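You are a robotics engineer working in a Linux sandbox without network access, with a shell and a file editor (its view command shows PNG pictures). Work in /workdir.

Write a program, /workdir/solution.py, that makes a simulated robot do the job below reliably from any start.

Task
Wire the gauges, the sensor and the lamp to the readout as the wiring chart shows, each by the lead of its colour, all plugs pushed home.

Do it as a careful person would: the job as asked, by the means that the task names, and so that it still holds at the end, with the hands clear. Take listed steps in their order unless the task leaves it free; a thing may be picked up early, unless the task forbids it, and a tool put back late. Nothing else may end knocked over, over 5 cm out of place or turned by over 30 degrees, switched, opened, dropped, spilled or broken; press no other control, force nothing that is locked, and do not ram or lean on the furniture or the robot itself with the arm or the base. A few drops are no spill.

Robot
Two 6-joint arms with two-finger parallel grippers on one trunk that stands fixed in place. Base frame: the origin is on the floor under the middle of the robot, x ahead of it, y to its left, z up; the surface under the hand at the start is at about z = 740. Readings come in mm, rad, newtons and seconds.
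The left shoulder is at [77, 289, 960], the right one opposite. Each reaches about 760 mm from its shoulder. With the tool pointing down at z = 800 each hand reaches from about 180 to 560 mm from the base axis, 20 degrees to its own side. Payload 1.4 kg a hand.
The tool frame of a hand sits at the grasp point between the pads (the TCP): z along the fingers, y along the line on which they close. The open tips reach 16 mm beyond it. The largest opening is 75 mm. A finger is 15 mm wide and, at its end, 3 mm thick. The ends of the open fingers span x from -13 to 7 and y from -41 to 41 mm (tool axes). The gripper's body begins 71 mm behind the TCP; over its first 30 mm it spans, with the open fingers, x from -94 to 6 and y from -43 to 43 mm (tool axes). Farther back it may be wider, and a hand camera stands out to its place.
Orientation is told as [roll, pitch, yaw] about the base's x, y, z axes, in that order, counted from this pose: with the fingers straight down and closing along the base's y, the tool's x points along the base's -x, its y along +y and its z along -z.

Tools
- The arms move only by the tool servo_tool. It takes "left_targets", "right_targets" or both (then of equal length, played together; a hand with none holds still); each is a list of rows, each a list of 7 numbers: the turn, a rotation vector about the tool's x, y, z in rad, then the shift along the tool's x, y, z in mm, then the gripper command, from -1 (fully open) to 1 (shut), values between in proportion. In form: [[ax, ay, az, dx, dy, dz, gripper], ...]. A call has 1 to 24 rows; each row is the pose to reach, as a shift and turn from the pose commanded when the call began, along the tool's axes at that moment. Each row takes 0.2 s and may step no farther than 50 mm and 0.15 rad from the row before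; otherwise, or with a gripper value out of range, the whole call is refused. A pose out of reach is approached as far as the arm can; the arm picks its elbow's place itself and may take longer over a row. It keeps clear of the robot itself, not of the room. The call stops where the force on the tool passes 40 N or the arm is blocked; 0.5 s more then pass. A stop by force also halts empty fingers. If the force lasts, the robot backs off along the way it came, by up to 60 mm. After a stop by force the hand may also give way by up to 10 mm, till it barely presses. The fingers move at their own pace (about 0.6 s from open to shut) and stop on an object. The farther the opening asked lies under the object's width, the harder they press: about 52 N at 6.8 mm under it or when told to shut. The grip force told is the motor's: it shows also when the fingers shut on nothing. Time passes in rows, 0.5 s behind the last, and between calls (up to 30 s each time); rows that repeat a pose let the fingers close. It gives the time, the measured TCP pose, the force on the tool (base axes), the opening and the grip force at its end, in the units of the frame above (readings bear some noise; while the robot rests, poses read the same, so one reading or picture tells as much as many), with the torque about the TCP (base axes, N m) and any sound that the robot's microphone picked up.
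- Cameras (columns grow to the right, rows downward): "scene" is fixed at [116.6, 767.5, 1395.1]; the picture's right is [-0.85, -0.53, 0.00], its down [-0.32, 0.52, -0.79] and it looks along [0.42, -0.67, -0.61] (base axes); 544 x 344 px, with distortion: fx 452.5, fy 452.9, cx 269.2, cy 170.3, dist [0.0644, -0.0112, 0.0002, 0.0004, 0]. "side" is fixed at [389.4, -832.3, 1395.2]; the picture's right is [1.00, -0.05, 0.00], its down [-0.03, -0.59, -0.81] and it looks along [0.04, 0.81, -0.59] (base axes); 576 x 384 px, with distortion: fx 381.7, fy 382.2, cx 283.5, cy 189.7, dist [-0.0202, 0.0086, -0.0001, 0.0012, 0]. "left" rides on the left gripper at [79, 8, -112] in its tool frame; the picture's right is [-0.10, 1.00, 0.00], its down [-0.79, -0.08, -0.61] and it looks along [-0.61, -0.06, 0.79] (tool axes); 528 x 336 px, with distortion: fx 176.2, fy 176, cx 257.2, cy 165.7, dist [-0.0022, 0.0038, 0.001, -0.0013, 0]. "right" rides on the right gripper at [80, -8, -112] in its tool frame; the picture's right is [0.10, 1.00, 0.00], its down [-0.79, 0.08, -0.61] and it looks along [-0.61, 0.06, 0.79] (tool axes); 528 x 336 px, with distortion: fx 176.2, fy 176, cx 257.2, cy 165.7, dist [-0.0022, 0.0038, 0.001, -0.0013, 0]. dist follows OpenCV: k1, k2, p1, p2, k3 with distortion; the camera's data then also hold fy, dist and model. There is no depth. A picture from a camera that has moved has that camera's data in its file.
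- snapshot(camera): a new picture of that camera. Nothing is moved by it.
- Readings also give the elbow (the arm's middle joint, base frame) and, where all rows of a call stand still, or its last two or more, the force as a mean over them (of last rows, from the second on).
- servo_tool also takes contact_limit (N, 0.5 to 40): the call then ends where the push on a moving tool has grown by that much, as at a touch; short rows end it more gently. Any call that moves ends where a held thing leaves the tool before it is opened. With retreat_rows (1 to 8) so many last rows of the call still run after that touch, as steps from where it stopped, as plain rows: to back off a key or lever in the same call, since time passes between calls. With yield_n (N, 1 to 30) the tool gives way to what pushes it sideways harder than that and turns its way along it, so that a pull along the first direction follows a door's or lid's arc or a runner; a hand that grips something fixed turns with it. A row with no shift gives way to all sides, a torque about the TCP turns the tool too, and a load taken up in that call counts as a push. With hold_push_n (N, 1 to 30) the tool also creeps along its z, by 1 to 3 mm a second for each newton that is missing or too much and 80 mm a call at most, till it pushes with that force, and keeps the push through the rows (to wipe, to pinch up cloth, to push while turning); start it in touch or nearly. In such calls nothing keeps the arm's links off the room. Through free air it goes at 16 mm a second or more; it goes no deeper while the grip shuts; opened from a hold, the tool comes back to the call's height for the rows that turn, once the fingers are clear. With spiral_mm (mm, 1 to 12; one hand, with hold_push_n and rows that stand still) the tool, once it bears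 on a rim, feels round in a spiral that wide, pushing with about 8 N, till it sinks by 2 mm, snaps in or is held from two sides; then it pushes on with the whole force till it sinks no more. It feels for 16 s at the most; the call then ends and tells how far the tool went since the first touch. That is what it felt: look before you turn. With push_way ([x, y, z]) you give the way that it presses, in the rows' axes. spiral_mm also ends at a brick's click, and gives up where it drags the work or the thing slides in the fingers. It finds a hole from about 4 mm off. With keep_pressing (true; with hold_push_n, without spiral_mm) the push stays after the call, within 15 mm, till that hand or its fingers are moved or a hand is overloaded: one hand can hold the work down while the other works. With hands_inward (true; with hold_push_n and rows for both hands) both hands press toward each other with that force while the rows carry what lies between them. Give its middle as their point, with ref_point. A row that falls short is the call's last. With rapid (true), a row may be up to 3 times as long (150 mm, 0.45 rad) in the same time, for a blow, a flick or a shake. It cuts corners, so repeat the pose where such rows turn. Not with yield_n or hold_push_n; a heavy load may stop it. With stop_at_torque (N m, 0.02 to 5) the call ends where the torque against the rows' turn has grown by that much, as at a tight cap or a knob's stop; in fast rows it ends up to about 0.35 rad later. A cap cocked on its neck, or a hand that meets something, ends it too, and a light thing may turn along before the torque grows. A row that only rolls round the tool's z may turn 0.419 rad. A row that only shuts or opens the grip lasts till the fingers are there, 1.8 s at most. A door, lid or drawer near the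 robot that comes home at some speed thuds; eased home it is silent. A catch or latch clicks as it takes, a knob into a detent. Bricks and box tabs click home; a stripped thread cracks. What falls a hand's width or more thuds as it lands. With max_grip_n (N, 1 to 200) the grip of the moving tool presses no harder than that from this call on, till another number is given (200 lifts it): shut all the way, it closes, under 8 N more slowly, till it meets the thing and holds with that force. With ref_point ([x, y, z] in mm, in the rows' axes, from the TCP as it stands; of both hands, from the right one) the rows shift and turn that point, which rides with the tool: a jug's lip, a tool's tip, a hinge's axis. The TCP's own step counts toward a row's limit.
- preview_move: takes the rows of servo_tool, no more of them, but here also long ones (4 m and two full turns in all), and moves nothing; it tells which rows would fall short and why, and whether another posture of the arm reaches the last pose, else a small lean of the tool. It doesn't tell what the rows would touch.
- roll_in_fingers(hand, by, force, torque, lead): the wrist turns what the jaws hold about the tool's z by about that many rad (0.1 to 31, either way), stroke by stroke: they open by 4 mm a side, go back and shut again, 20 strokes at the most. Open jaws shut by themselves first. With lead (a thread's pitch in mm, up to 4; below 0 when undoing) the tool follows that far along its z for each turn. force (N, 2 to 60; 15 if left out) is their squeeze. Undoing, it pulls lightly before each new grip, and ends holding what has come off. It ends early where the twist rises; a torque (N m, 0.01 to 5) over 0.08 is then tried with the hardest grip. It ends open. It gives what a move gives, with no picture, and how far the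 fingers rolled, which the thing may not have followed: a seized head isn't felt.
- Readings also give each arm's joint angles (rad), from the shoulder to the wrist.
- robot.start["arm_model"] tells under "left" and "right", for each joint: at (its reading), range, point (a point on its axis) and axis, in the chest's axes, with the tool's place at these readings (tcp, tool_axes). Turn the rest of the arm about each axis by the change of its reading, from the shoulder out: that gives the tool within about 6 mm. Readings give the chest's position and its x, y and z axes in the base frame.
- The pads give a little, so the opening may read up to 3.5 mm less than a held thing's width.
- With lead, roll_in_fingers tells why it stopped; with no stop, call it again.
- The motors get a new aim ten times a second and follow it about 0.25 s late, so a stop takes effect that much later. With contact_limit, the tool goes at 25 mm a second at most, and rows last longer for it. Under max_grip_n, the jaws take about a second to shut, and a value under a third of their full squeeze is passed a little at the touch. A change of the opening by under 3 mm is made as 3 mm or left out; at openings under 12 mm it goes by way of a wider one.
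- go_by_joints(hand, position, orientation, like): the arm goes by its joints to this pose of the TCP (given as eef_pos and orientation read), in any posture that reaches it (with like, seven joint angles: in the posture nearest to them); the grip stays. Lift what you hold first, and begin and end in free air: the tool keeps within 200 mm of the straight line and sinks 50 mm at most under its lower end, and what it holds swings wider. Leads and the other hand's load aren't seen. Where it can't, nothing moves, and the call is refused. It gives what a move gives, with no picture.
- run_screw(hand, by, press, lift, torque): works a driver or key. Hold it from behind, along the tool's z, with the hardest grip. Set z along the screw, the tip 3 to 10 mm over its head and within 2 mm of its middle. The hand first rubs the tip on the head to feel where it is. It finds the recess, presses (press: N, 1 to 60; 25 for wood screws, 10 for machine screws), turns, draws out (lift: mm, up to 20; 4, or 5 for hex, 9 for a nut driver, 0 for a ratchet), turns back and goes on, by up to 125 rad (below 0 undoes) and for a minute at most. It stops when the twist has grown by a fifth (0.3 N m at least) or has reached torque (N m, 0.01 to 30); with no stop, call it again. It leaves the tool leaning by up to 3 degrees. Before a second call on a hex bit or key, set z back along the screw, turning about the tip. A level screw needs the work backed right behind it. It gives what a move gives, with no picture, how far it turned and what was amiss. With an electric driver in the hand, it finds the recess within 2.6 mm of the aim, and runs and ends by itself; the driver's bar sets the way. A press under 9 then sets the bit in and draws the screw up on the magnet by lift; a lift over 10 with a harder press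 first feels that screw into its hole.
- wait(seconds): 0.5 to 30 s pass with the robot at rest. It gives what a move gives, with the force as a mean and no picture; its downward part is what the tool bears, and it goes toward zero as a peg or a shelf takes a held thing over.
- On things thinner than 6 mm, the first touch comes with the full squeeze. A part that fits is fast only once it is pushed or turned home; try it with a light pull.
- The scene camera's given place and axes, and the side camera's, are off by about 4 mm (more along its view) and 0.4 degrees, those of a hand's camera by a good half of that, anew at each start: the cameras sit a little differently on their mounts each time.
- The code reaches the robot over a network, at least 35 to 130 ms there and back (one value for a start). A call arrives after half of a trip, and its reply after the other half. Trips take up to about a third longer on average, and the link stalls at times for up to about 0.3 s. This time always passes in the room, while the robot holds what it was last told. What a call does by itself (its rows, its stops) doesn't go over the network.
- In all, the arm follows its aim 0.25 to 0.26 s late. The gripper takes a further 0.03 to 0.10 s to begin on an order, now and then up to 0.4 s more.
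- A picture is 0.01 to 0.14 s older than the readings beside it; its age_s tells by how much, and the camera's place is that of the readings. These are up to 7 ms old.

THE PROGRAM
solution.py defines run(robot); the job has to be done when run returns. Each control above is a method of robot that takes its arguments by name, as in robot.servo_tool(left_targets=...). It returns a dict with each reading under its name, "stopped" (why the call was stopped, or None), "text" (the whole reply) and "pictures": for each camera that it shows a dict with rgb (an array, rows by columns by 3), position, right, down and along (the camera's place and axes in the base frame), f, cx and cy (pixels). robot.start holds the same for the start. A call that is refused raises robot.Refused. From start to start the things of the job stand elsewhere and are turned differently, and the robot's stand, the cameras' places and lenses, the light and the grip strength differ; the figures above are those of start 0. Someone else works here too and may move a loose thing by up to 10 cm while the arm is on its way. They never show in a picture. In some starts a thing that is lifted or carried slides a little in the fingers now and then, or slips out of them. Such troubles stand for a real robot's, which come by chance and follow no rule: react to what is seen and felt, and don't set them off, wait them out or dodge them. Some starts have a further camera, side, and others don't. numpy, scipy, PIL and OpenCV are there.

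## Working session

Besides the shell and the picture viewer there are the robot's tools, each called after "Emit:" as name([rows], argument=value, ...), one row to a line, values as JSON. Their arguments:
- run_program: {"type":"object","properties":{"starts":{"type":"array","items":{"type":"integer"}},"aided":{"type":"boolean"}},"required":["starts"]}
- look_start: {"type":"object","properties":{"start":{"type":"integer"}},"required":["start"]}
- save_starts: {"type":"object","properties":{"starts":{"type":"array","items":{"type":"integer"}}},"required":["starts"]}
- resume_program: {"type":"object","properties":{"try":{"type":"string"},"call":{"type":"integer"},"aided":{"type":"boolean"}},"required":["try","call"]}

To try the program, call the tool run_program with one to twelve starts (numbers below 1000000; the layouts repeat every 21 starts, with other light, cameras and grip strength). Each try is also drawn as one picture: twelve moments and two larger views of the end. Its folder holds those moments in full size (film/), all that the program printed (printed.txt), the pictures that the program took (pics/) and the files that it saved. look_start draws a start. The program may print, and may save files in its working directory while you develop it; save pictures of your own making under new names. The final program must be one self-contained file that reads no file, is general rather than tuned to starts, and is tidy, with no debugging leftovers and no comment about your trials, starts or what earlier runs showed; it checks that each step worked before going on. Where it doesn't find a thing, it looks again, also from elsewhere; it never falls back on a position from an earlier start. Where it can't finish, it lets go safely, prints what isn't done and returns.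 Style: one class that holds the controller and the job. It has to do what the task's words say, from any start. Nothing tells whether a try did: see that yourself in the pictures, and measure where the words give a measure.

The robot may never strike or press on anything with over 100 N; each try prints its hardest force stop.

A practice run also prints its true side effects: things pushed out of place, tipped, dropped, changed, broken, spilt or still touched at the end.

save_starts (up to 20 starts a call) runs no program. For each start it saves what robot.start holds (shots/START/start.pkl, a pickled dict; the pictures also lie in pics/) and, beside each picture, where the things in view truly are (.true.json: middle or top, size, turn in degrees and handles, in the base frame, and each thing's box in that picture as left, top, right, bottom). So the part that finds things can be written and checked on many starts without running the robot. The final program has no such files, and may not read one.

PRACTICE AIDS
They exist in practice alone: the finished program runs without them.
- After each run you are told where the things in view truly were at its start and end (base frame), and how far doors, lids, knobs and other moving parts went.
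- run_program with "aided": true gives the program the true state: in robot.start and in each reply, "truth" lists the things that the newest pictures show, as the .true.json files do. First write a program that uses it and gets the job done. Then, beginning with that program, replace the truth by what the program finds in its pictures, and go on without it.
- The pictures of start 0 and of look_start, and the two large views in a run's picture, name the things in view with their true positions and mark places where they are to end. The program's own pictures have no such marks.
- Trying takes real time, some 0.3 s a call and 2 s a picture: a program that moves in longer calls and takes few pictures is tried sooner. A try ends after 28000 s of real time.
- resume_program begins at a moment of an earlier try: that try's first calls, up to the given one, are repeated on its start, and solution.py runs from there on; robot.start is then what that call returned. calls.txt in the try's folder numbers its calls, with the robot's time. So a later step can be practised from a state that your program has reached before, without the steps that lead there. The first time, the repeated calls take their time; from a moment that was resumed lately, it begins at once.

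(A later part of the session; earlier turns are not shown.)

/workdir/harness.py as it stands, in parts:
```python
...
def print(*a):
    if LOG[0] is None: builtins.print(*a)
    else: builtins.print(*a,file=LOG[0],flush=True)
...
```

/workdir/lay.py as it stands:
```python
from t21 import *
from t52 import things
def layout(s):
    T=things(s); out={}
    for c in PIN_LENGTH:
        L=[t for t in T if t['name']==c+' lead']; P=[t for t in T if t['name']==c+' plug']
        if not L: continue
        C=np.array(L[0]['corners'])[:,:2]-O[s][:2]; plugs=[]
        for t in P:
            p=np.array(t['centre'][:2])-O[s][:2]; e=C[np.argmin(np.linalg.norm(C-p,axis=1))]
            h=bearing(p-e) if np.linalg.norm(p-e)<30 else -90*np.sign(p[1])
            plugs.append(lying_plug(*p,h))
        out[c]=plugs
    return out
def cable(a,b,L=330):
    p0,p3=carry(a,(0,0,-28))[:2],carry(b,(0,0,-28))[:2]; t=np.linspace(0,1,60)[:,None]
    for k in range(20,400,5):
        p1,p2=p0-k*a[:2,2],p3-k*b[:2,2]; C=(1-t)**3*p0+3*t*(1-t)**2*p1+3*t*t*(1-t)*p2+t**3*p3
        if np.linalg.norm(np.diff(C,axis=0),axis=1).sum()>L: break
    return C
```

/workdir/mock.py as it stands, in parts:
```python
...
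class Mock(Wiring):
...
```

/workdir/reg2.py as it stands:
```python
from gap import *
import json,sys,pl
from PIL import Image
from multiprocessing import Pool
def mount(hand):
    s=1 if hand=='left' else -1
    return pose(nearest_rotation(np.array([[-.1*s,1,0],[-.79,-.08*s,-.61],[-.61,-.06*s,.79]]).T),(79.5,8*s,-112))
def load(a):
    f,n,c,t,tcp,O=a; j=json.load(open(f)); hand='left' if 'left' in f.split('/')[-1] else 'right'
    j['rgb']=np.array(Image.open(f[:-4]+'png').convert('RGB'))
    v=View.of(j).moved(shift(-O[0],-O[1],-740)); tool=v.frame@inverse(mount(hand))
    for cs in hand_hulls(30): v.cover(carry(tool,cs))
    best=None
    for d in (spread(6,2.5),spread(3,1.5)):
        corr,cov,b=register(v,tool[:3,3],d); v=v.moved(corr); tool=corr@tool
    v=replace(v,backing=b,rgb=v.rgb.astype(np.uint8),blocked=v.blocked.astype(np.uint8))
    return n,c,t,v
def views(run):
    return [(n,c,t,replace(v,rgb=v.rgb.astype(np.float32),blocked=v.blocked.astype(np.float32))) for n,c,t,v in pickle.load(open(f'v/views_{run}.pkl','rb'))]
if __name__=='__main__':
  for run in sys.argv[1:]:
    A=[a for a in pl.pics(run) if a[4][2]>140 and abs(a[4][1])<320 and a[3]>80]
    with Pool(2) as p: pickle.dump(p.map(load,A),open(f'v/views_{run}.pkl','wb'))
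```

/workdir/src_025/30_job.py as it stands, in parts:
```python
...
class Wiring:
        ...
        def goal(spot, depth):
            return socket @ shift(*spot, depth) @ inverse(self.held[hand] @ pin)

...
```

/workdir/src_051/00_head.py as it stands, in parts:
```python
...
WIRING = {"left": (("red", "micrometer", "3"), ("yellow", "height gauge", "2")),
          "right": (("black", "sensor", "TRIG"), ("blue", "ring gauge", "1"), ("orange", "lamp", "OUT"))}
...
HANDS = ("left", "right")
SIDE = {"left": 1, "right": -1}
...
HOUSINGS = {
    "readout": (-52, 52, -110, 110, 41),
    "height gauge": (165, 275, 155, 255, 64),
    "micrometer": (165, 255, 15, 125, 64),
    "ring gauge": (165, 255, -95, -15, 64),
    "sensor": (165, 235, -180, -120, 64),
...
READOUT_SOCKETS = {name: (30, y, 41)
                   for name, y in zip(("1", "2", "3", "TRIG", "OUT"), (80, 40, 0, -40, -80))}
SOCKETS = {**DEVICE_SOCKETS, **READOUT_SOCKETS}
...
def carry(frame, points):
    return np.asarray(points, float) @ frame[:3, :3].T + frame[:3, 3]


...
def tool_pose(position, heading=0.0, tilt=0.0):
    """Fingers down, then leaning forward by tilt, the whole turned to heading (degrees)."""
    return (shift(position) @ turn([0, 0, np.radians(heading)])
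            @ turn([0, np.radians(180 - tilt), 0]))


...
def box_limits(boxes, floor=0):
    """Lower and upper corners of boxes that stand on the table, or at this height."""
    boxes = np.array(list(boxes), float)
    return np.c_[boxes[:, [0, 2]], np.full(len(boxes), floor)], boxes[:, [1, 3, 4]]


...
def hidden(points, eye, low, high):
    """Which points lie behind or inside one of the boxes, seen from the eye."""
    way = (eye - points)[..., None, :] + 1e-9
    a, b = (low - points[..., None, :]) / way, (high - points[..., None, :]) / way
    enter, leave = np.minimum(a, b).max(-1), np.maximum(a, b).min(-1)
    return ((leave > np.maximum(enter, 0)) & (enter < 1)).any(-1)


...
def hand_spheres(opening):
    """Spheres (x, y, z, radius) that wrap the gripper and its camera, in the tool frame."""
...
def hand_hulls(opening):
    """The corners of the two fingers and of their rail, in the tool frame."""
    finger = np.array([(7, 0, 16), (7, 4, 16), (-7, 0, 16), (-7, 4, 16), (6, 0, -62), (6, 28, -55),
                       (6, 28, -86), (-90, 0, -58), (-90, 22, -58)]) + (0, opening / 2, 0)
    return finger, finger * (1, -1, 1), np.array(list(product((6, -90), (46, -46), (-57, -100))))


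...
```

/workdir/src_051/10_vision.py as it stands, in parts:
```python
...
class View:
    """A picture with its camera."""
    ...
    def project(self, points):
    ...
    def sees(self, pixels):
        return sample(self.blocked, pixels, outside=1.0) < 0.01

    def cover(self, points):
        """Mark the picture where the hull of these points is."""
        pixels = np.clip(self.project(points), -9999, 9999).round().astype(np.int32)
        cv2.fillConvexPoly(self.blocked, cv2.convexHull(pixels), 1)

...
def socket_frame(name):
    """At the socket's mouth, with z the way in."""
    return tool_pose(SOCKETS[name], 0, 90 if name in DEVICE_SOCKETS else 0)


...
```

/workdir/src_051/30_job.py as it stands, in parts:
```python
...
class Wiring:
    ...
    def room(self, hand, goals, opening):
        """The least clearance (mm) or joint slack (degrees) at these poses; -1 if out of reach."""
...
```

```bash
cd /workdir; grep -E "press|SOUND|DONE|WATCH" runs/048_start149/log.txt | head -70; cat gap.py | head -40; cat build.sh ed1.py; sed -n 1,110p src/10_vision.py
```

```text
  press 6 [ 1.6  9.3 -0.6] F [-0. -1. -4.] False true [2. 9. 0.] 89
  press 6 [-0.9  1.6  3. ] F [ 2.  0. -4.] False true [0. 0. 3.] 90
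  press 10 [-0.4  1.8  8. ] F [ 3.  2. -8.] False true [0. 0. 9.] 90
  press 14 [0.6 2.4 9.1] F [  1.   3. -15.] False true [ 0.  0. 10.] 90
   SOUND 51 heard: snap
  press 18 [ 1.1  2.4 13.4] F [  3.   1. -16.] True true [ 0.  0. 14.] 90
  press 20 [ 1.4  2.9 13.2] F [  3.   0. -20.] False true [ 0.  0. 14.] 90
  press 6 [-0.8  1.5 13.7] F [ 0.  2. -8.] False true [ 0.  0. 14.] 89
  press 20 [ 1.5  3.1 13.8] F [  1.   3. -23.] False true [ 0.  0. 14.] 89
  press 0 [-1.3  0.9 14.1] F [-1.  1. -1.] False true [ 0.  0. 14.] 89
  WATCH 55 micrometer [0. 0. 0.] 89 ['wire_lead', 'wire']
DONE micrometer t 77.9
  press 6 [-1.3  8.4  2.8] F [-2.  0. -7.] False true [-4.  8.  1.] 1
  press 6 [-0.1 -1.2  7.6] F [ 1.  0. -4.] False true [-0.  0.  8.] 1
  press 10 [ 0.7 -1.   9.6] F [ -2.   2. -10.] False true [-0.  0. 10.] 1
   SOUND 103 heard: snap
  press 14 [ 0.2 -1.  13.8] F [  0.   1. -10.] True true [-0.  0. 15.] 1
  press 20 [ 3.4 -0.  14.3] F [ -1.   2. -19.] False true [-0.  0. 15.] 0
  press 6 [ 2.1 -0.5 13.6] F [-1.  1. -8.] False true [-0.  0. 15.] 0
  press 20 [ 1.2 -0.8 14.5] F [ -1.   3. -21.] False true [-0.  0. 15.] 1
  press 0 [ 2.5 -0.  12.2] F [ 0.  1. -1.] False true [-0.  0. 15.] 0
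  WATCH 107 3 [-0.  0.  1.] 0 ['wire_lead', 'wire']
DONE 3 t 142.5
  press 6 [0.7 9.6 0.3] F [-2. -1. -7.] False true [0. 9. 0.] 88
  press 6 [-0.6  1.2  4.7] F [ 1. -0. -4.] False true [-1.  0.  5.] 89
  press 10 [0.3 1.1 7.6] F [ 9.  1. -5.] False true [0. 0. 9.] 90
  press 14 [1.4 1.8 8.4] F [  6.   0. -11.] False true [-1.  0. 10.] 89
   SOUND 153 heard: snap
  press 18 [ 1.3  1.4 12.6] F [ 11.  -1. -10.] True true [ 0.  0. 14.] 90
  press 20 [ 2.1  1.9 12.1] F [  8.  -1. -17.] False true [ 0.  0. 14.] 89
  press 6 [-0.4  1.1 13.6] F [ 7. -1. -2.] False true [ 0.  0. 14.] 89
  press 20 [ 2.1  1.9 12.5] F [  2.  -0. -19.] False true [-1.  0. 14.] 89
  press 0 [-0.5  0.4 14.4] F [2. 1. 1.] False true [-1.  0. 14.] 89
  WATCH 157 height gauge [-1.  0.  0.] 89 ['wire_lead', 'wire']
DONE height gauge t 212.5
  press 6 [0. 9. 3.] F [-3. -1. -7.] False true [-2.  9.  1.] 1
  press 6 [ 0.4 -0.2  7.6] F [ 0. -1. -6.] False true [0. 0. 9.] 1
  press 10 [1.4 0.1 9.5] F [-1. -0. -8.] False true [ 0.  0. 11.] 0
   SOUND 204 heard: snap
  press 14 [ 0.1 -0.7 14.3] F [ -1.   2. -12.] True true [ 0.  0. 15.] 1
  press 20 [ 3.   0.2 14.5] F [ -0.   3. -20.] False true [ 0.  0. 15.] 1
  press 6 [ 1.6  0.4 14.2] F [ 0.  2. -6.] False true [ 0.  0. 15.] 0
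  press 20 [ 2.5  0.  14.4] F [ -1.   1. -21.] False true [ 0.  0. 15.] 0
  press 0 [ 1.9  0.5 13.4] F [-0.  2. -1.] False true [ 0.  0. 15.] 1
  WATCH 208 2 [-0.  0.  1.] 1 ['wire_lead', 'wire']
DONE 2 t 278.1
  press 6 [0.7 8.3 1.9] F [-1. -0. -7.] False true [-2.  8.  1.] 85
  press 6 [-0.9  0.1  2.6] F [-1. -1. -8.] False true [-2.  0.  3.] 85
  press 10 [ 0.  -0.2  3.1] F [  1.  -1. -12.] False true [-2.  0.  5.] 85
  press 14 [ 0.5 -0.6  3.7] F [  6.  -1. -13.] False true [-2.  0.  6.] 85
   SOUND 257 heard: snap
  press 18 [ 1.1 -0.6  7. ] F [  8.  -1. -14.] True true [-2.  0.  9.] 86
  press 20 [ 1.9 -0.8  6.2] F [  4.   0. -18.] False true [-2.  0.  9.] 85
  press 6 [-1.5  0.5  8.6] F [ 9. -1. -4.] False true [-2.  0.  9.] 85
  press 20 [ 2.  -1.   6.6] F [  2.  -0. -20.] False true [-2.  0.  9.] 85
  press 0 [-1.4  1.2  9.8] F [-2.  0. -0.] False true [-2.  0.  9.] 85
  WATCH 261 sensor [-2.  0. -1.] 85 ['wire_lead', 'wire']
DONE sensor t 356.0
  press 6 [0.4 7.7 4.9] F [ -5.   0. -13.] False true [1. 8. 2.] 6
  press 6 [ 0.5  0.1 -0.4] F [-2. -3. -8.] False true [ 2. -0.  1.] 6
  press 6 [ 4.   0.2 -0.5] F [-1.  1. -8.] False true [ 5. -1.  2.] 6
  press 6 [-3.6  0.   3.2] F [-3. -1. -8.] False true [-2. -1.  5.] 6
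  press 10 [-3.6  0.5  3.7] F [ -2.   0. -10.] False true [-2. -1.  6.] 5
  press 14 [-3.2 -0.1  5.2] F [ -1.   0. -14.] False true [-2. -1.  7.] 5
   SOUND 354 heard: snap
  press 18 [-3.1  0.3  7.8] F [ -1.   0. -17.] True true [-2.  0. 10.] 5
  press 20 [-1.9 -0.7  7.7] F [ -2.  -1. -22.] False true [-2.  0. 10.] 6
  press 6 [-3.1  0.   8. ] F [-3.  0. -8.] False true [-2.  0. 10.] 6
  press -2 [-4.3  1.1  7.1] F [-2.  1.  1.] False true [-2.  0. 10.] 5
  press -6 [-5.7  1.4  6.8] F [2. 0. 5.] False true [-2. -1.  9.] 5
from harness import *
def seen_mask(view,name,seated):
    pass
def gap1(view,name,colour):
    """edge-contrast search: returns gap, score, scale"""
    frame=socket_frame(name); mid=carry(frame,(0,0,-16))
    if (mid-view.eye)@view.frame[:3,2]<30: return None
    px=view.project(carry(frame,[(0,0,-2),(0,0,-16),(0,0,-32)]))
    if not view.sees(px).all() or hidden(carry(frame,[(0,0,-4),(0,0,-30)]),view.eye,*box_limits(HOUSINGS.values())).any(): return None
    along=(px[2]-px[0])/30; scale=np.linalg.norm(along); across=unit(along)[::-1]*(1,-1)
    gaps=np.arange(-4,10.1,.25); side=np.arange(-1.5,1.51,.5)
    moves=(gaps[:,None,None]*along+side[:,None]*across)[:,:,None]
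    best=(-1,)
    for roll in range(0,90,10):
        plug=frame@shift(0,0,-16)@turn([0,0,np.radians(roll)])
        pts,ways,rim,normals=plug_outline(view,plug)
        inside,outside=(sample(view.rgb,rim+k*normals+moves,method=cv2.INTER_CUBIC) for k in(-.8,.8))
        c=np.sqrt(np.maximum(richness(inside-outside,colour),0))*view.sees(rim)
        ends=np.abs(ways[:,2])<.5
        s=c.mean(-1); k=np.unravel_index(s.argmax(),s.shape)
        if s[k]>best[0]:
            f=ends&(pts[:,2]>0); r=ends&(pts[:,2]<0)
            best=(s[k],gaps[k[0]],scale,roll,side[k[1]],c[k][f].mean() if f.any() else 0,c[k][r].mean() if r.any() else 0,gaps[c[:,k[1]][:,f].mean(-1).argmax()] if f.any() else 0,gaps[c[:,k[1]][:,r].mean(-1).argmax()] if r.any() else 0)
    return best
#!/bin/sh
cd /workdir; cat src/*.py > wiring.py
import re
def sub(path, old, new, count=1):
    s=open(path).read()
    assert s.count(old)>=1, (path, old[:60])
    assert count!=1 or s.count(old)==1, ('many', path, old[:60])
    open(path,'w').write(s.replace(old,new))
def cut(path, start, end, new):
    s=open(path).read()
    a=s.index(start); b=s.index(end,a+1) if end else len(s)
    open(path,'w').write(s[:a]+new+s[b:])
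H,V,P,J='src/00_head.py','src/10_vision.py','src/20_plugs.py','src/30_job.py'
# ---------------------------------------------------------------- vision

@dataclass
class View:
    """A picture with its camera."""

    rgb: np.ndarray
    frame: np.ndarray
    focal: np.ndarray
    centre: np.ndarray
    lens: np.ndarray
    blocked: np.ndarray                         # where the robot hides the scene
    backing: float = 0.0                        # the weight of the bench's edges that bear out its frame

    @classmethod
    def of(cls, picture):
        rotation = nearest_rotation(np.array([picture[k] for k in ("right", "down", "along")]).T)
        return cls(picture["rgb"].astype(np.float32), pose(rotation, picture["position"]),
                   np.array([picture["f"], picture.get("fy", picture["f"])]),
                   np.array([picture["cx"], picture["cy"]]),
                   np.array(picture.get("dist", np.zeros(5)), float),
                   np.zeros(picture["rgb"].shape[:2], np.float32))

    @property
    def eye(self):
        return self.frame[:3, 3]

    def moved(self, correction):
        return replace(self, frame=correction @ self.frame)

    def project(self, points):
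        local = (np.asarray(points, float) - self.eye) @ self.frame[:3, :3]
        depth = np.maximum(local[..., 2], 1.0)
        x, y = local[..., 0] / depth, local[..., 1] / depth
        k1, k2, p1, p2, k3 = self.lens
        r = np.minimum(x * x + y * y, 3.5)
        gain = 1 + r * (k1 + r * (k2 + r * k3))
        return self.centre + self.focal * np.stack(
            [x * gain + 2 * p1 * x * y + p2 * (r + 2 * x * x),
             y * gain + 2 * p2 * x * y + p1 * (r + 2 * y * y)], -1)

    def rays(self, pixels):
        normal = (np.asarray(pixels, float).reshape(-1, 1, 2) - self.centre) / self.focal
        normal = cv2.undistortPoints(normal, np.eye(3), self.lens).reshape(-1, 2)
        return unit(np.c_[normal, np.ones(len(normal))] @ self.frame[:3, :3].T)

    def sees(self, pixels):
        return sample(self.blocked, pixels, outside=1.0) < 0.01

    def cover(self, points):
        """Mark the picture where the hull of these points is."""
        pixels = np.clip(self.project(points), -9999, 9999).round().astype(np.int32)
        cv2.fillConvexPoly(self.blocked, cv2.convexHull(pixels), 1)

    def block(self, spheres):
        """Mark the picture where these spheres are."""
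        around = np.linspace(0, 2 * np.pi, 12, endpoint=False)[:, None]
        for *middle, radius in spheres:
            way = middle - self.eye
            distance = np.linalg.norm(way)
            if way @ self.frame[:3, 2] >= 1.2 * radius:
                a = unit(np.cross(way, self.frame[:3, 1]))
                rim = np.cos(around) * a + np.sin(around) * np.cross(way / distance, a)
                self.cover(middle + rim * radius / np.sqrt(1 - (radius / distance) ** 2))


def sample(image, pixels, outside=None, method=cv2.INTER_LINEAR):
    """The image's values at pixels of any shape; beyond its border `outside`, or the border's."""
    shape = pixels.shape[:-1]
    flat = np.clip(pixels, -9999, 9999).reshape(-1, 2).astype(np.float32)
    count = len(flat)
    flat = np.vstack([flat, np.zeros((1024 - count % 1024, 2), np.float32)]).reshape(-1, 1024, 2)
    border = cv2.BORDER_REPLICATE if outside is None else cv2.BORDER_CONSTANT
    values = cv2.remap(image, flat, None, method, borderMode=border, borderValue=outside or 0)
    return values.reshape((-1,) + image.shape[2:])[:count].reshape(shape + image.shape[2:])


def ramp(values, low, high):
    return np.clip((values - low) / (high - low), 0, 1)


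def likeness(rgb, colour):
    """For each pixel, from 0 to 1, how much it has this colour."""
    hue, saturation, value = np.moveaxis(cv2.cvtColor(rgb / 255, cv2.COLOR_RGB2HSV), -1, 0)
    if colour == "black":
        around = cv2.morphologyEx(cv2.blur(value, (3, 3)), cv2.MORPH_CLOSE, np.ones((41, 41)))
        value = value / (around + 0.02)
        return ramp(value, 0.7, 0.3) * ramp(saturation * value, 0.2, 0.1)
    off = np.abs((hue - HUES[colour] + 180) % 360 - 180)
    width = 25 if colour in ("blue", "green") else 12
    return ramp(off, width + 2, width - 4) * ramp(saturation, 0.22, 0.52) * ramp(value, 0.08, 0.16)


def image_normals(view, points, ways):
    pixels = view.project(points)
    along = unit(view.project(points + 0.5 * ways) - pixels)
    return pixels, along, np.stack([-along[..., 1], along[..., 0]], -1)


def find_edges(view, points, ways, reach):
    """Search across each projected edge for the picture's; gives pixels, normals, strength."""
    pixels, along, normal = image_normals(view, points, ways)
    steps = np.arange(-reach - 1, reach + 1.01, 0.25)
    grid = (pixels[:, None, None] + normal[:, None, None] * steps[:, None, None]
            + along[:, None, None] * np.array([-1.0, 0, 1])[:, None])
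    profile = sample(view.rgb, grid, method=cv2.INTER_CUBIC).mean(2)
    change = np.linalg.norm(profile[:, 6:] - profile[:, :-6], axis=2)
    peak = change.argmax(1)
    inner = np.clip(peak, 1, change.shape[1] - 2)
    a, b, c = (change[np.arange(len(peak)), inner + k] for k in (-1, 0, 1))
```

```bash
cd /workdir; cat mock.py; cat t88b.py; ls shots | head -30 | tr '\n' ' '; sed -n 110,285p src/10_vision.py | grep -n "def "
```

```text
"""Kinematic dry run of the planning, no physics or pictures."""
import sys,time
from lay import *
import wiring
class Mock(Wiring):
    def __init__(s,n,seed):
        st=pickle.load(open(f'shots/{n}/start.pkl','rb')); s.dice=np.random.default_rng(seed); s.n=n
        s.to_bench=shift(-O[n][0],-O[n][1],-740)
        chest=s.to_bench@pose(np.transpose(st["chest axes"]),st["chest position"])
        s.chain={h:Chain.of(st['arm_model'][h],chest) for h in HANDS}
        s.q={h:np.array(st[f'{h}_joint angles'])[JOINTS] for h in HANDS}
        s.z={h:s.dice.standard_normal(18)*(seed>0)*np.r_[np.ones(12),np.ones(6)*.3] for h in HANDS}
        s.aim={h:s.read(h) for h in HANDS}; s.opening=dict.fromkeys(HANDS,75.); s.held=dict.fromkeys(HANDS); s.seated={}
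        s.maps={c:np.zeros(MAP_SHAPE,np.float32) for c in PIN_LENGTH}; s.charted=np.ones(MAP_SHAPE,bool)
        s.tether=None; s.loose=[]; s.rests=[]; s.heard=set(); s.L=layout(n); s.log=[]; s.rows=0; s.w=15.5; s.robot=s; s.low=99
        for c,P in s.L.items():
            if len(P)==1: P.append(P[0]@shift(0,-75,0))
            s.draw(c)
    def draw(s,c):
        s.maps[c][:]=0
        if len(s.L[c])==2: cv2.polylines(s.maps[c],[map_places(cable(*s.L[c])).round().astype(np.int32)],False,1.,2)
        for p in s.L[c]: cv2.line(s.maps[c],*map_places(carry(p,[(0,0,12),(0,0,-12)])).astype(int).tolist(),1.,6)
    def wait(s,**k): return None
    def find_bench(s): return True
    def angles(s,h): return s.q[h]
    def read(s,h): return s.chain[h].links(s.q[h])[0]
    def width(s,h): return s.w
    def error(s,h,q): return s.error_causes(h,q)@s.z[h],None
    def look(s,h): pass
    def servo(s,h,poses,pressing=False,**k):
        for p in poses:
            q=s.chain[h].solve(p,s.q[h]); s.rows+=1
            if q is None: s.log.append('UNREACH'); s.aim[h]=s.read(h); return False
            if np.abs(q-s.q[h]).max()>.5: s.log.append('JUMP%.1f'%np.abs(q-s.q[h]).max())
            s.q[h]=q; c=s.clearance(h,q,s.opening[h] or 16)
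            if c<-2: s.log.append('HIT%.0f@%s'%(c,inspect.stack(0)[2].function+str(inspect.stack(0)[2].lineno)))
        s.aim[h]=s.read(h); return True
    def survey(s,hand,first):
        for x,y,z,hh,t in np.roll(VIEWPOINTS,-first,0):
            goal=tool_pose((x,SIDE[hand]*y,z),SIDE[hand]*hh,t)
            if s.room(hand,[goal],30)<5: s.log.append(f'noview{x},{y}'); continue
            s.opening[hand]=30; s.travel(hand,goal); s.loose=list(s.L[s.colour]); s.draw(s.colour); yield
    def pick(s,hand,plug,way):
        s.log.append('pick%d/%d'%way); s.opening[hand]=opening_for(way); tool=s.grasp_pose(plug,*way)
        s.travel(hand,shift(0,0,HOVER)@tool); s.glide(hand,tool); s.opening[hand]=0; s.w=15.5; s.lift(hand,inverse(tool)@plug)
        if s.dice.random()<FORCE and not s.rests: s.log.append('(bad)'); return False
        return True
    def note(s,r): pass
    def inspect(s):
        for hand in HANDS: s.log.append('check%d'%len(list(s.tour(hand,CHECKPOINTS)))); s.park(hand)
    def pinch(s,hand,spot,length,way):
        s.log.append('PINCH%d/%d,d%.0f'%(*way,length)); s.opening[hand]=opening_for(way); tool=s.grasp_pose(spot,*way)
        s.travel(hand,shift(0,0,HOVER)@tool); s.glide(hand,tool); s.opening[hand]=0; s.w=4
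        ahead=lying_plug(*tool[:2,3],heading_of(tool)-180*(abs(way[1])>90)); s.rests.append(spot@shift(0,0,min(length,130))); s.B=max(s.L[s.colour],key=lambda p:apart(p,spot)); s.lift(hand,inverse(tool)@ahead@shift(0,0,min(length,130))); return False
    def hoist(s,hand,place):
        super().hoist(hand,place); t=s.where(hand); b=t[:2,3]-80*(t@s.held[hand])[:2,2]; sd=SIDE[hand]
        b=b+(-10,-sd*60)+s.dice.normal(0,20,2); s.B=lying_plug(*b,sd*s.dice.uniform(20,88))
        if VERB: s.log.append('B'+lie(s.B))
    def put_down(s,hand):
        super().put_down(hand); p=s.rests[-1]; s.log.append('rest(%d,%d,h%d)'%(*p[:2,3],heading_of(p))); s.L[s.colour]=[p]+([s.B] if s.tether is None else [])
    def line_up(s,hand,socket):
        s.glide(hand,s.pin_goal(hand,socket,(0,0,-14))); return True
    def seat(s,hand,socket,*a):
        s.glide(hand,s.pin_goal(hand,socket,(0,0,PIN_LENGTH[s.colour]))); s.L[s.colour]=[s.B] if s.tether is None else []; s.draw(s.colour); s.log.append(f'[{s.target[:4]}'+(' %.0f]'%heading_of(socket) if s.target in READOUT_SOCKETS else ']')); return True
VERB=False; FORCE=float(sys.argv[3]) if len(sys.argv)>3 else 0
if __name__=='__main__':
  for n in eval(sys.argv[1]):
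    for seed in eval(sys.argv[2]):
        m=Mock(n,seed); wiring.print=lambda t: m.log.append('<'+t.replace('Trying again: ','')+'>'); t0=time.time(); m.wire()
        out=[]
        for l in m.log:
            if not out or out[-1]!=l: out.append(l)
        builtins.print(n,seed,'%.0fs'%(time.time()-t0),m.rows,' '.join(out).replace('pick40/0 ','').replace('pick47/0 ','').replace('<All plugs are home.>','OK'),flush=True)
import sys; sys.argv=sys.argv[:1]
from mock import *
import inspect, traceback
from multiprocessing import Pool
def one(n):
    m=Mock(n,0); out=[]; seen=[]
    wiring.cable_by_socket=lambda v,name: seen.append(1)
    for h in HANDS: m.park(h)
    for hand in HANDS:
        for c,dev,sock in WIRING[hand]:
            m.colour=c; m.seated[dev]=c; m.target=sock; m.w=0; s=''
            for a in range(0,360,45):
                way=np.array([np.cos(np.radians(a)),np.sin(np.radians(a))]); m.log=[]; seen.clear(); st='a'
                try:
                    m.view_socket(hand,np.zeros(2)); st='b'; m.view_socket(hand,-70*way); r=m.rows; st='w'; m.wipe(hand,55*way)
                    L=[l for l in m.log if not re.match(r'HIT-[2-6]@wipe',l)]
                    s+=('%d'%len(seen) if len(seen)<2 else '')+('.' if m.rows>r else 'X')+('!'+L[0] if L else '')
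                except Trouble as e: s+='T'+st+('r' if 'reach' in str(e) else '')
            if s!='........': out.append(f'{sock}:{s}')
            m.seated[sock]=c
        m.park(hand)
    return n,out
import re
with Pool(4) as p:
    for r in p.map(one,range(21)): print(*r)
0 1 10 1001 10010 11 11011 117 118 12 12012 13 13013 14 14014 15 15015 16 16016 17 17017 18 18018 19 19019 2 20 2002 20020 21 8:def edge_evidence(view, points, ways, weights, frames, blur):
17:def fit_step(view, frame, points, found, normals, weights, scale, prior):
34:def spread(millimetres, degrees):
39:def bench_edges(view):
68:def socket_frame(name):
73:def find_socket(view, name, reach):
95:def fit_bench(view, pivot, doubt, frame):
122:def register(view, pivot, doubt):
151:def locate_bench(views):
```

```bash
cd /workdir; cat > t96.py <<'E'
import sys; sys.argv=sys.argv[:1]
from mock import *
from builtins import print
from reg2 import mount
from multiprocessing import Pool
M=[Mock(n,0) for n in (0,1,3,6,9,12,19)]
for m in M: m.seated={x:c for h in HANDS for c,*names in WIRING[h] for x in names}
def view_at(hand,goal):
    v=View(np.zeros((336,528,3),np.float32),goal@mount(hand),np.array([176.,176]),np.array([257.,166]),np.zeros(5),np.zeros((336,528),np.float32))
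    for cs in hand_hulls(30): v.cover(carry(goal,cs))
    return v
def sens(v,name):
    line=carry(socket_frame(name),[(a,b,z) for z in (0,-10) for a in (-8,8) for b in (-8,8)]); px=v.project(line)
    nb=[(x-11,x+11,y-11,y+11,z+60) for o,(x,y,z) in READOUT_SOCKETS.items() if o!=name]
    mid=carry(socket_frame(name),[(0,0,-3),(0,0,-13)])
    if not v.sees(px).all() or hidden(mid,v.eye,*box_limits([*HOUSINGS.values(),*nb])).any(): return 0
    return np.linalg.norm(np.diff(v.project(mid),axis=0))/10
def one(c):
    out=[]
    for hand in HANDS:
        x,y,z,h,t=c; goal=tool_pose((x,SIDE[hand]*y,z),SIDE[hand]*h,t)
        sp=hand_spheres(30); P=carry(goal,sp[:,:3]); low=P[:,2]-sp[:,3]<165
        d=min([999]+[(np.linalg.norm(P[low,:2]-s[:2],axis=1)-sp[low,3]).min() for s in map(np.array,READOUT_SOCKETS.values()) if low.any()])
        v=view_at(hand,goal); S=[sens(v,n) for n in SOCKETS]
        out.append((d,S))
    if min(o[0] for o in out)<70 or max(out[0][1][6:8])<.35: return c,None
    return c,out,[sum(m.room(hand,[tool_pose((x,SIDE[hand]*y,z),SIDE[hand]*h,t)],30)>5 for m in M) for hand in HANDS]
C=[(50,290,160,0,0),(30,110,210,0,15),(10,50,185,0,25)]+list(product((-70,-40,-10),(60,110,150,190,230),(90,130,175),(-40,-15,10,35),(0,15,30)))
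with Pool(2) as p: R=[r for r in p.map(one,C) if r[1]]
print(list(SOCKETS))
R.sort(key=lambda r:-(min(r[1][0][1][5:8])+min(r[1][1][1][7:10])+.1*sum(r[2])))
for r in R[:25]: print(r[0],'d%d'%r[1][0][0],r[2],' '.join('%2d'%(100*s) for s in r[1][0][1]),'|',' '.join('%2d'%(100*s) for s in r[1][1][1]))
for c in C[:3]:
    print(c,*[' '.join('%2d'%(100*sens(view_at(h,tool_pose((c[0],SIDE[h]*c[1],c[2]),SIDE[h]*c[3],c[4])),n)) for n in SOCKETS)+' |' for h in HANDS])
E
time python3 t96.py
```

```text
['height gauge', 'micrometer', 'ring gauge', 'sensor', 'lamp', '1', '2', '3', 'TRIG', 'OUT']
(-10, 230, 90, 10, 15) d109 [np.int64(7), np.int64(7)]  0 37  0  0  0 85 94 106  0  0 |  0  0 39  0 27  0  0 106 94 85
(-10, 230, 90, 10, 0) d108 [np.int64(7), np.int64(7)]  0 43 55  0  0 81 94 109  0  0 |  0 57 44  0  0  0  0 109 94 81
(-70, 190, 90, 35, 0) d101 [np.int64(7), np.int64(7)]  0 36  0  0  0 78 94 118  0  0 |  0  0 37  0  0  0  0 118 94 78
(-40, 190, 90, 35, 0) d85 [np.int64(7), np.int64(7)]  0 41  0  0  0 78 98 128  0  0 |  0  0 42  0  0  0  0 128 98 78
(-10, 230, 130, 10, 30) d117 [np.int64(7), np.int64(7)]  0 36  0  0  0 77 82 88  0  0 |  0  0 38 27 25  0  0 88 82 77
(-40, 230, 90, 10, 15) d115 [np.int64(7), np.int64(7)]  0 32  0  0  0 77 84 92  0  0 |  0  0 33  0 23  0 102 92 84 77
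(-40, 230, 90, 10, 0) d113 [np.int64(7), np.int64(7)]  0 38 48 59  0 76 86 98 111  0 |  0 50 39  0  0  0 111 98 86 76
(-10, 190, 130, 10, 30) d81 [np.int64(7), np.int64(7)] 25 31  0  0  0 74 77 82 88  0 |  0  0 33  0  0  0 88 82 77 74
(-70, 230, 90, 10, 0) d119 [np.int64(7), np.int64(7)]  0  0  0  0  0 73 81 90 99  0 |  0  0 34  0  0  0 99 90 81 73
(-70, 150, 90, 35, 15) d70 [np.int64(7), np.int64(7)]  0  0  0  0  0 73 82 96  0  0 |  0  0  0  0  0  0 120 96 82 73
(-40, 190, 90, 10, 15) d78 [np.int64(7), np.int64(7)] 23  0  0  0  0 72 77 84 92  0 |  0  0 29  0 24 102 92 84 77 72
(-70, 230, 90, 10, 15) d127 [np.int64(7), np.int64(7)]  0 27  0  0  0 71 76 82 89  0 |  0  0 29  0  0  0 89 82 76 71
(-40, 230, 130, 10, 30) d131 [np.int64(7), np.int64(7)]  0 30  0  0  0 69 73 76 81  0 |  0  0 32 23 21  0 81 76 73 69
(-70, 150, 130, 35, 30) d90 [np.int64(7), np.int64(7)]  0  0  0  0  0 69 75 85  0  0 |  0  0 24 22  0  0 99 85 75 69
(-40, 190, 90, 10, 0) d74 [np.int64(7), np.int64(7)]  0  0 45 55  0 68 76 86 98 111 | 61 46  0  0  0 111 98 86 76 68
(-10, 230, 90, -15, 0) d88 [np.int64(7), np.int64(7)]  0  0  0 45 47 68 72 76 79  0 | 46 44  0  0  0  0 79 76 72 68
(-10, 230, 90, -15, 15) d101 [np.int64(7), np.int64(7)]  0  0  0  0  0 68 68 69 69 70 |  0  0  0  0  0 70 69 69 68 68
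(-70, 230, 130, 35, 0) d140 [np.int64(7), np.int64(7)]  0 38  0  0  0 68 83 104  0  0 |  0  0 40 34  0  0  0 104 83 68
(-10, 190, 90, 10, 30) d71 [np.int64(5), np.int64(5)] 20 28  0  0  0 87 91 97  0  0 |  0  0 30  0  0  0 104 97 91 87
(-70, 190, 90, 10, 15) d95 [np.int64(7), np.int64(7)]  0  0  0  0  0 67 71 76 82 89 |  0  0  0  0  0 89 82 76 71 67
(-40, 190, 130, 10, 30) d98 [np.int64(7), np.int64(7)] 21 26  0  0  0 67 69 73 76 81 |  0  0 27  0 22 81 76 73 69 67
(-70, 190, 90, 10, 0) d79 [np.int64(7), np.int64(7)]  0  0  0 48  0 67 73 81 90 99 |  0  0  0  0  0 99 90 81 73 67
(-10, 230, 130, 10, 15) d115 [np.int64(7), np.int64(7)]  0 37 52 66  0 66 73 82  0  0 |  0 54 38  0 30  0 92 82 73 66
(-40, 190, 130, 35, 15) d90 [np.int64(7), np.int64(7)]  0 35 60  0  0 66 78 98  0  0 |  0  0 36 30  0  0  0 98 78 66
(-10, 230, 175, 10, 30) d134 [np.int64(7), np.int64(7)] 29 38 55 72  0 65 69 73  0  0 |  0 57 39 31 29  0  0 73 69 65
(50, 290, 160, 0, 0)  0 50 56 61  0 64  0  0  0  0 | 64 56 50 47  0  0  0  0  0 64 |
(30, 110, 210, 0, 15) 41 39 42 46 51 34 36 39 43 48 | 49 42 39 39 42 48 43 39 36 34 |
(10, 50, 185, 0, 25) 41 34 36 41 48 52 51 52 53 55 | 45 37 33 37 43 55 53 52 51 52 |
real	0m6.437s
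user	0m10.440s
sys	0m0.248s
```

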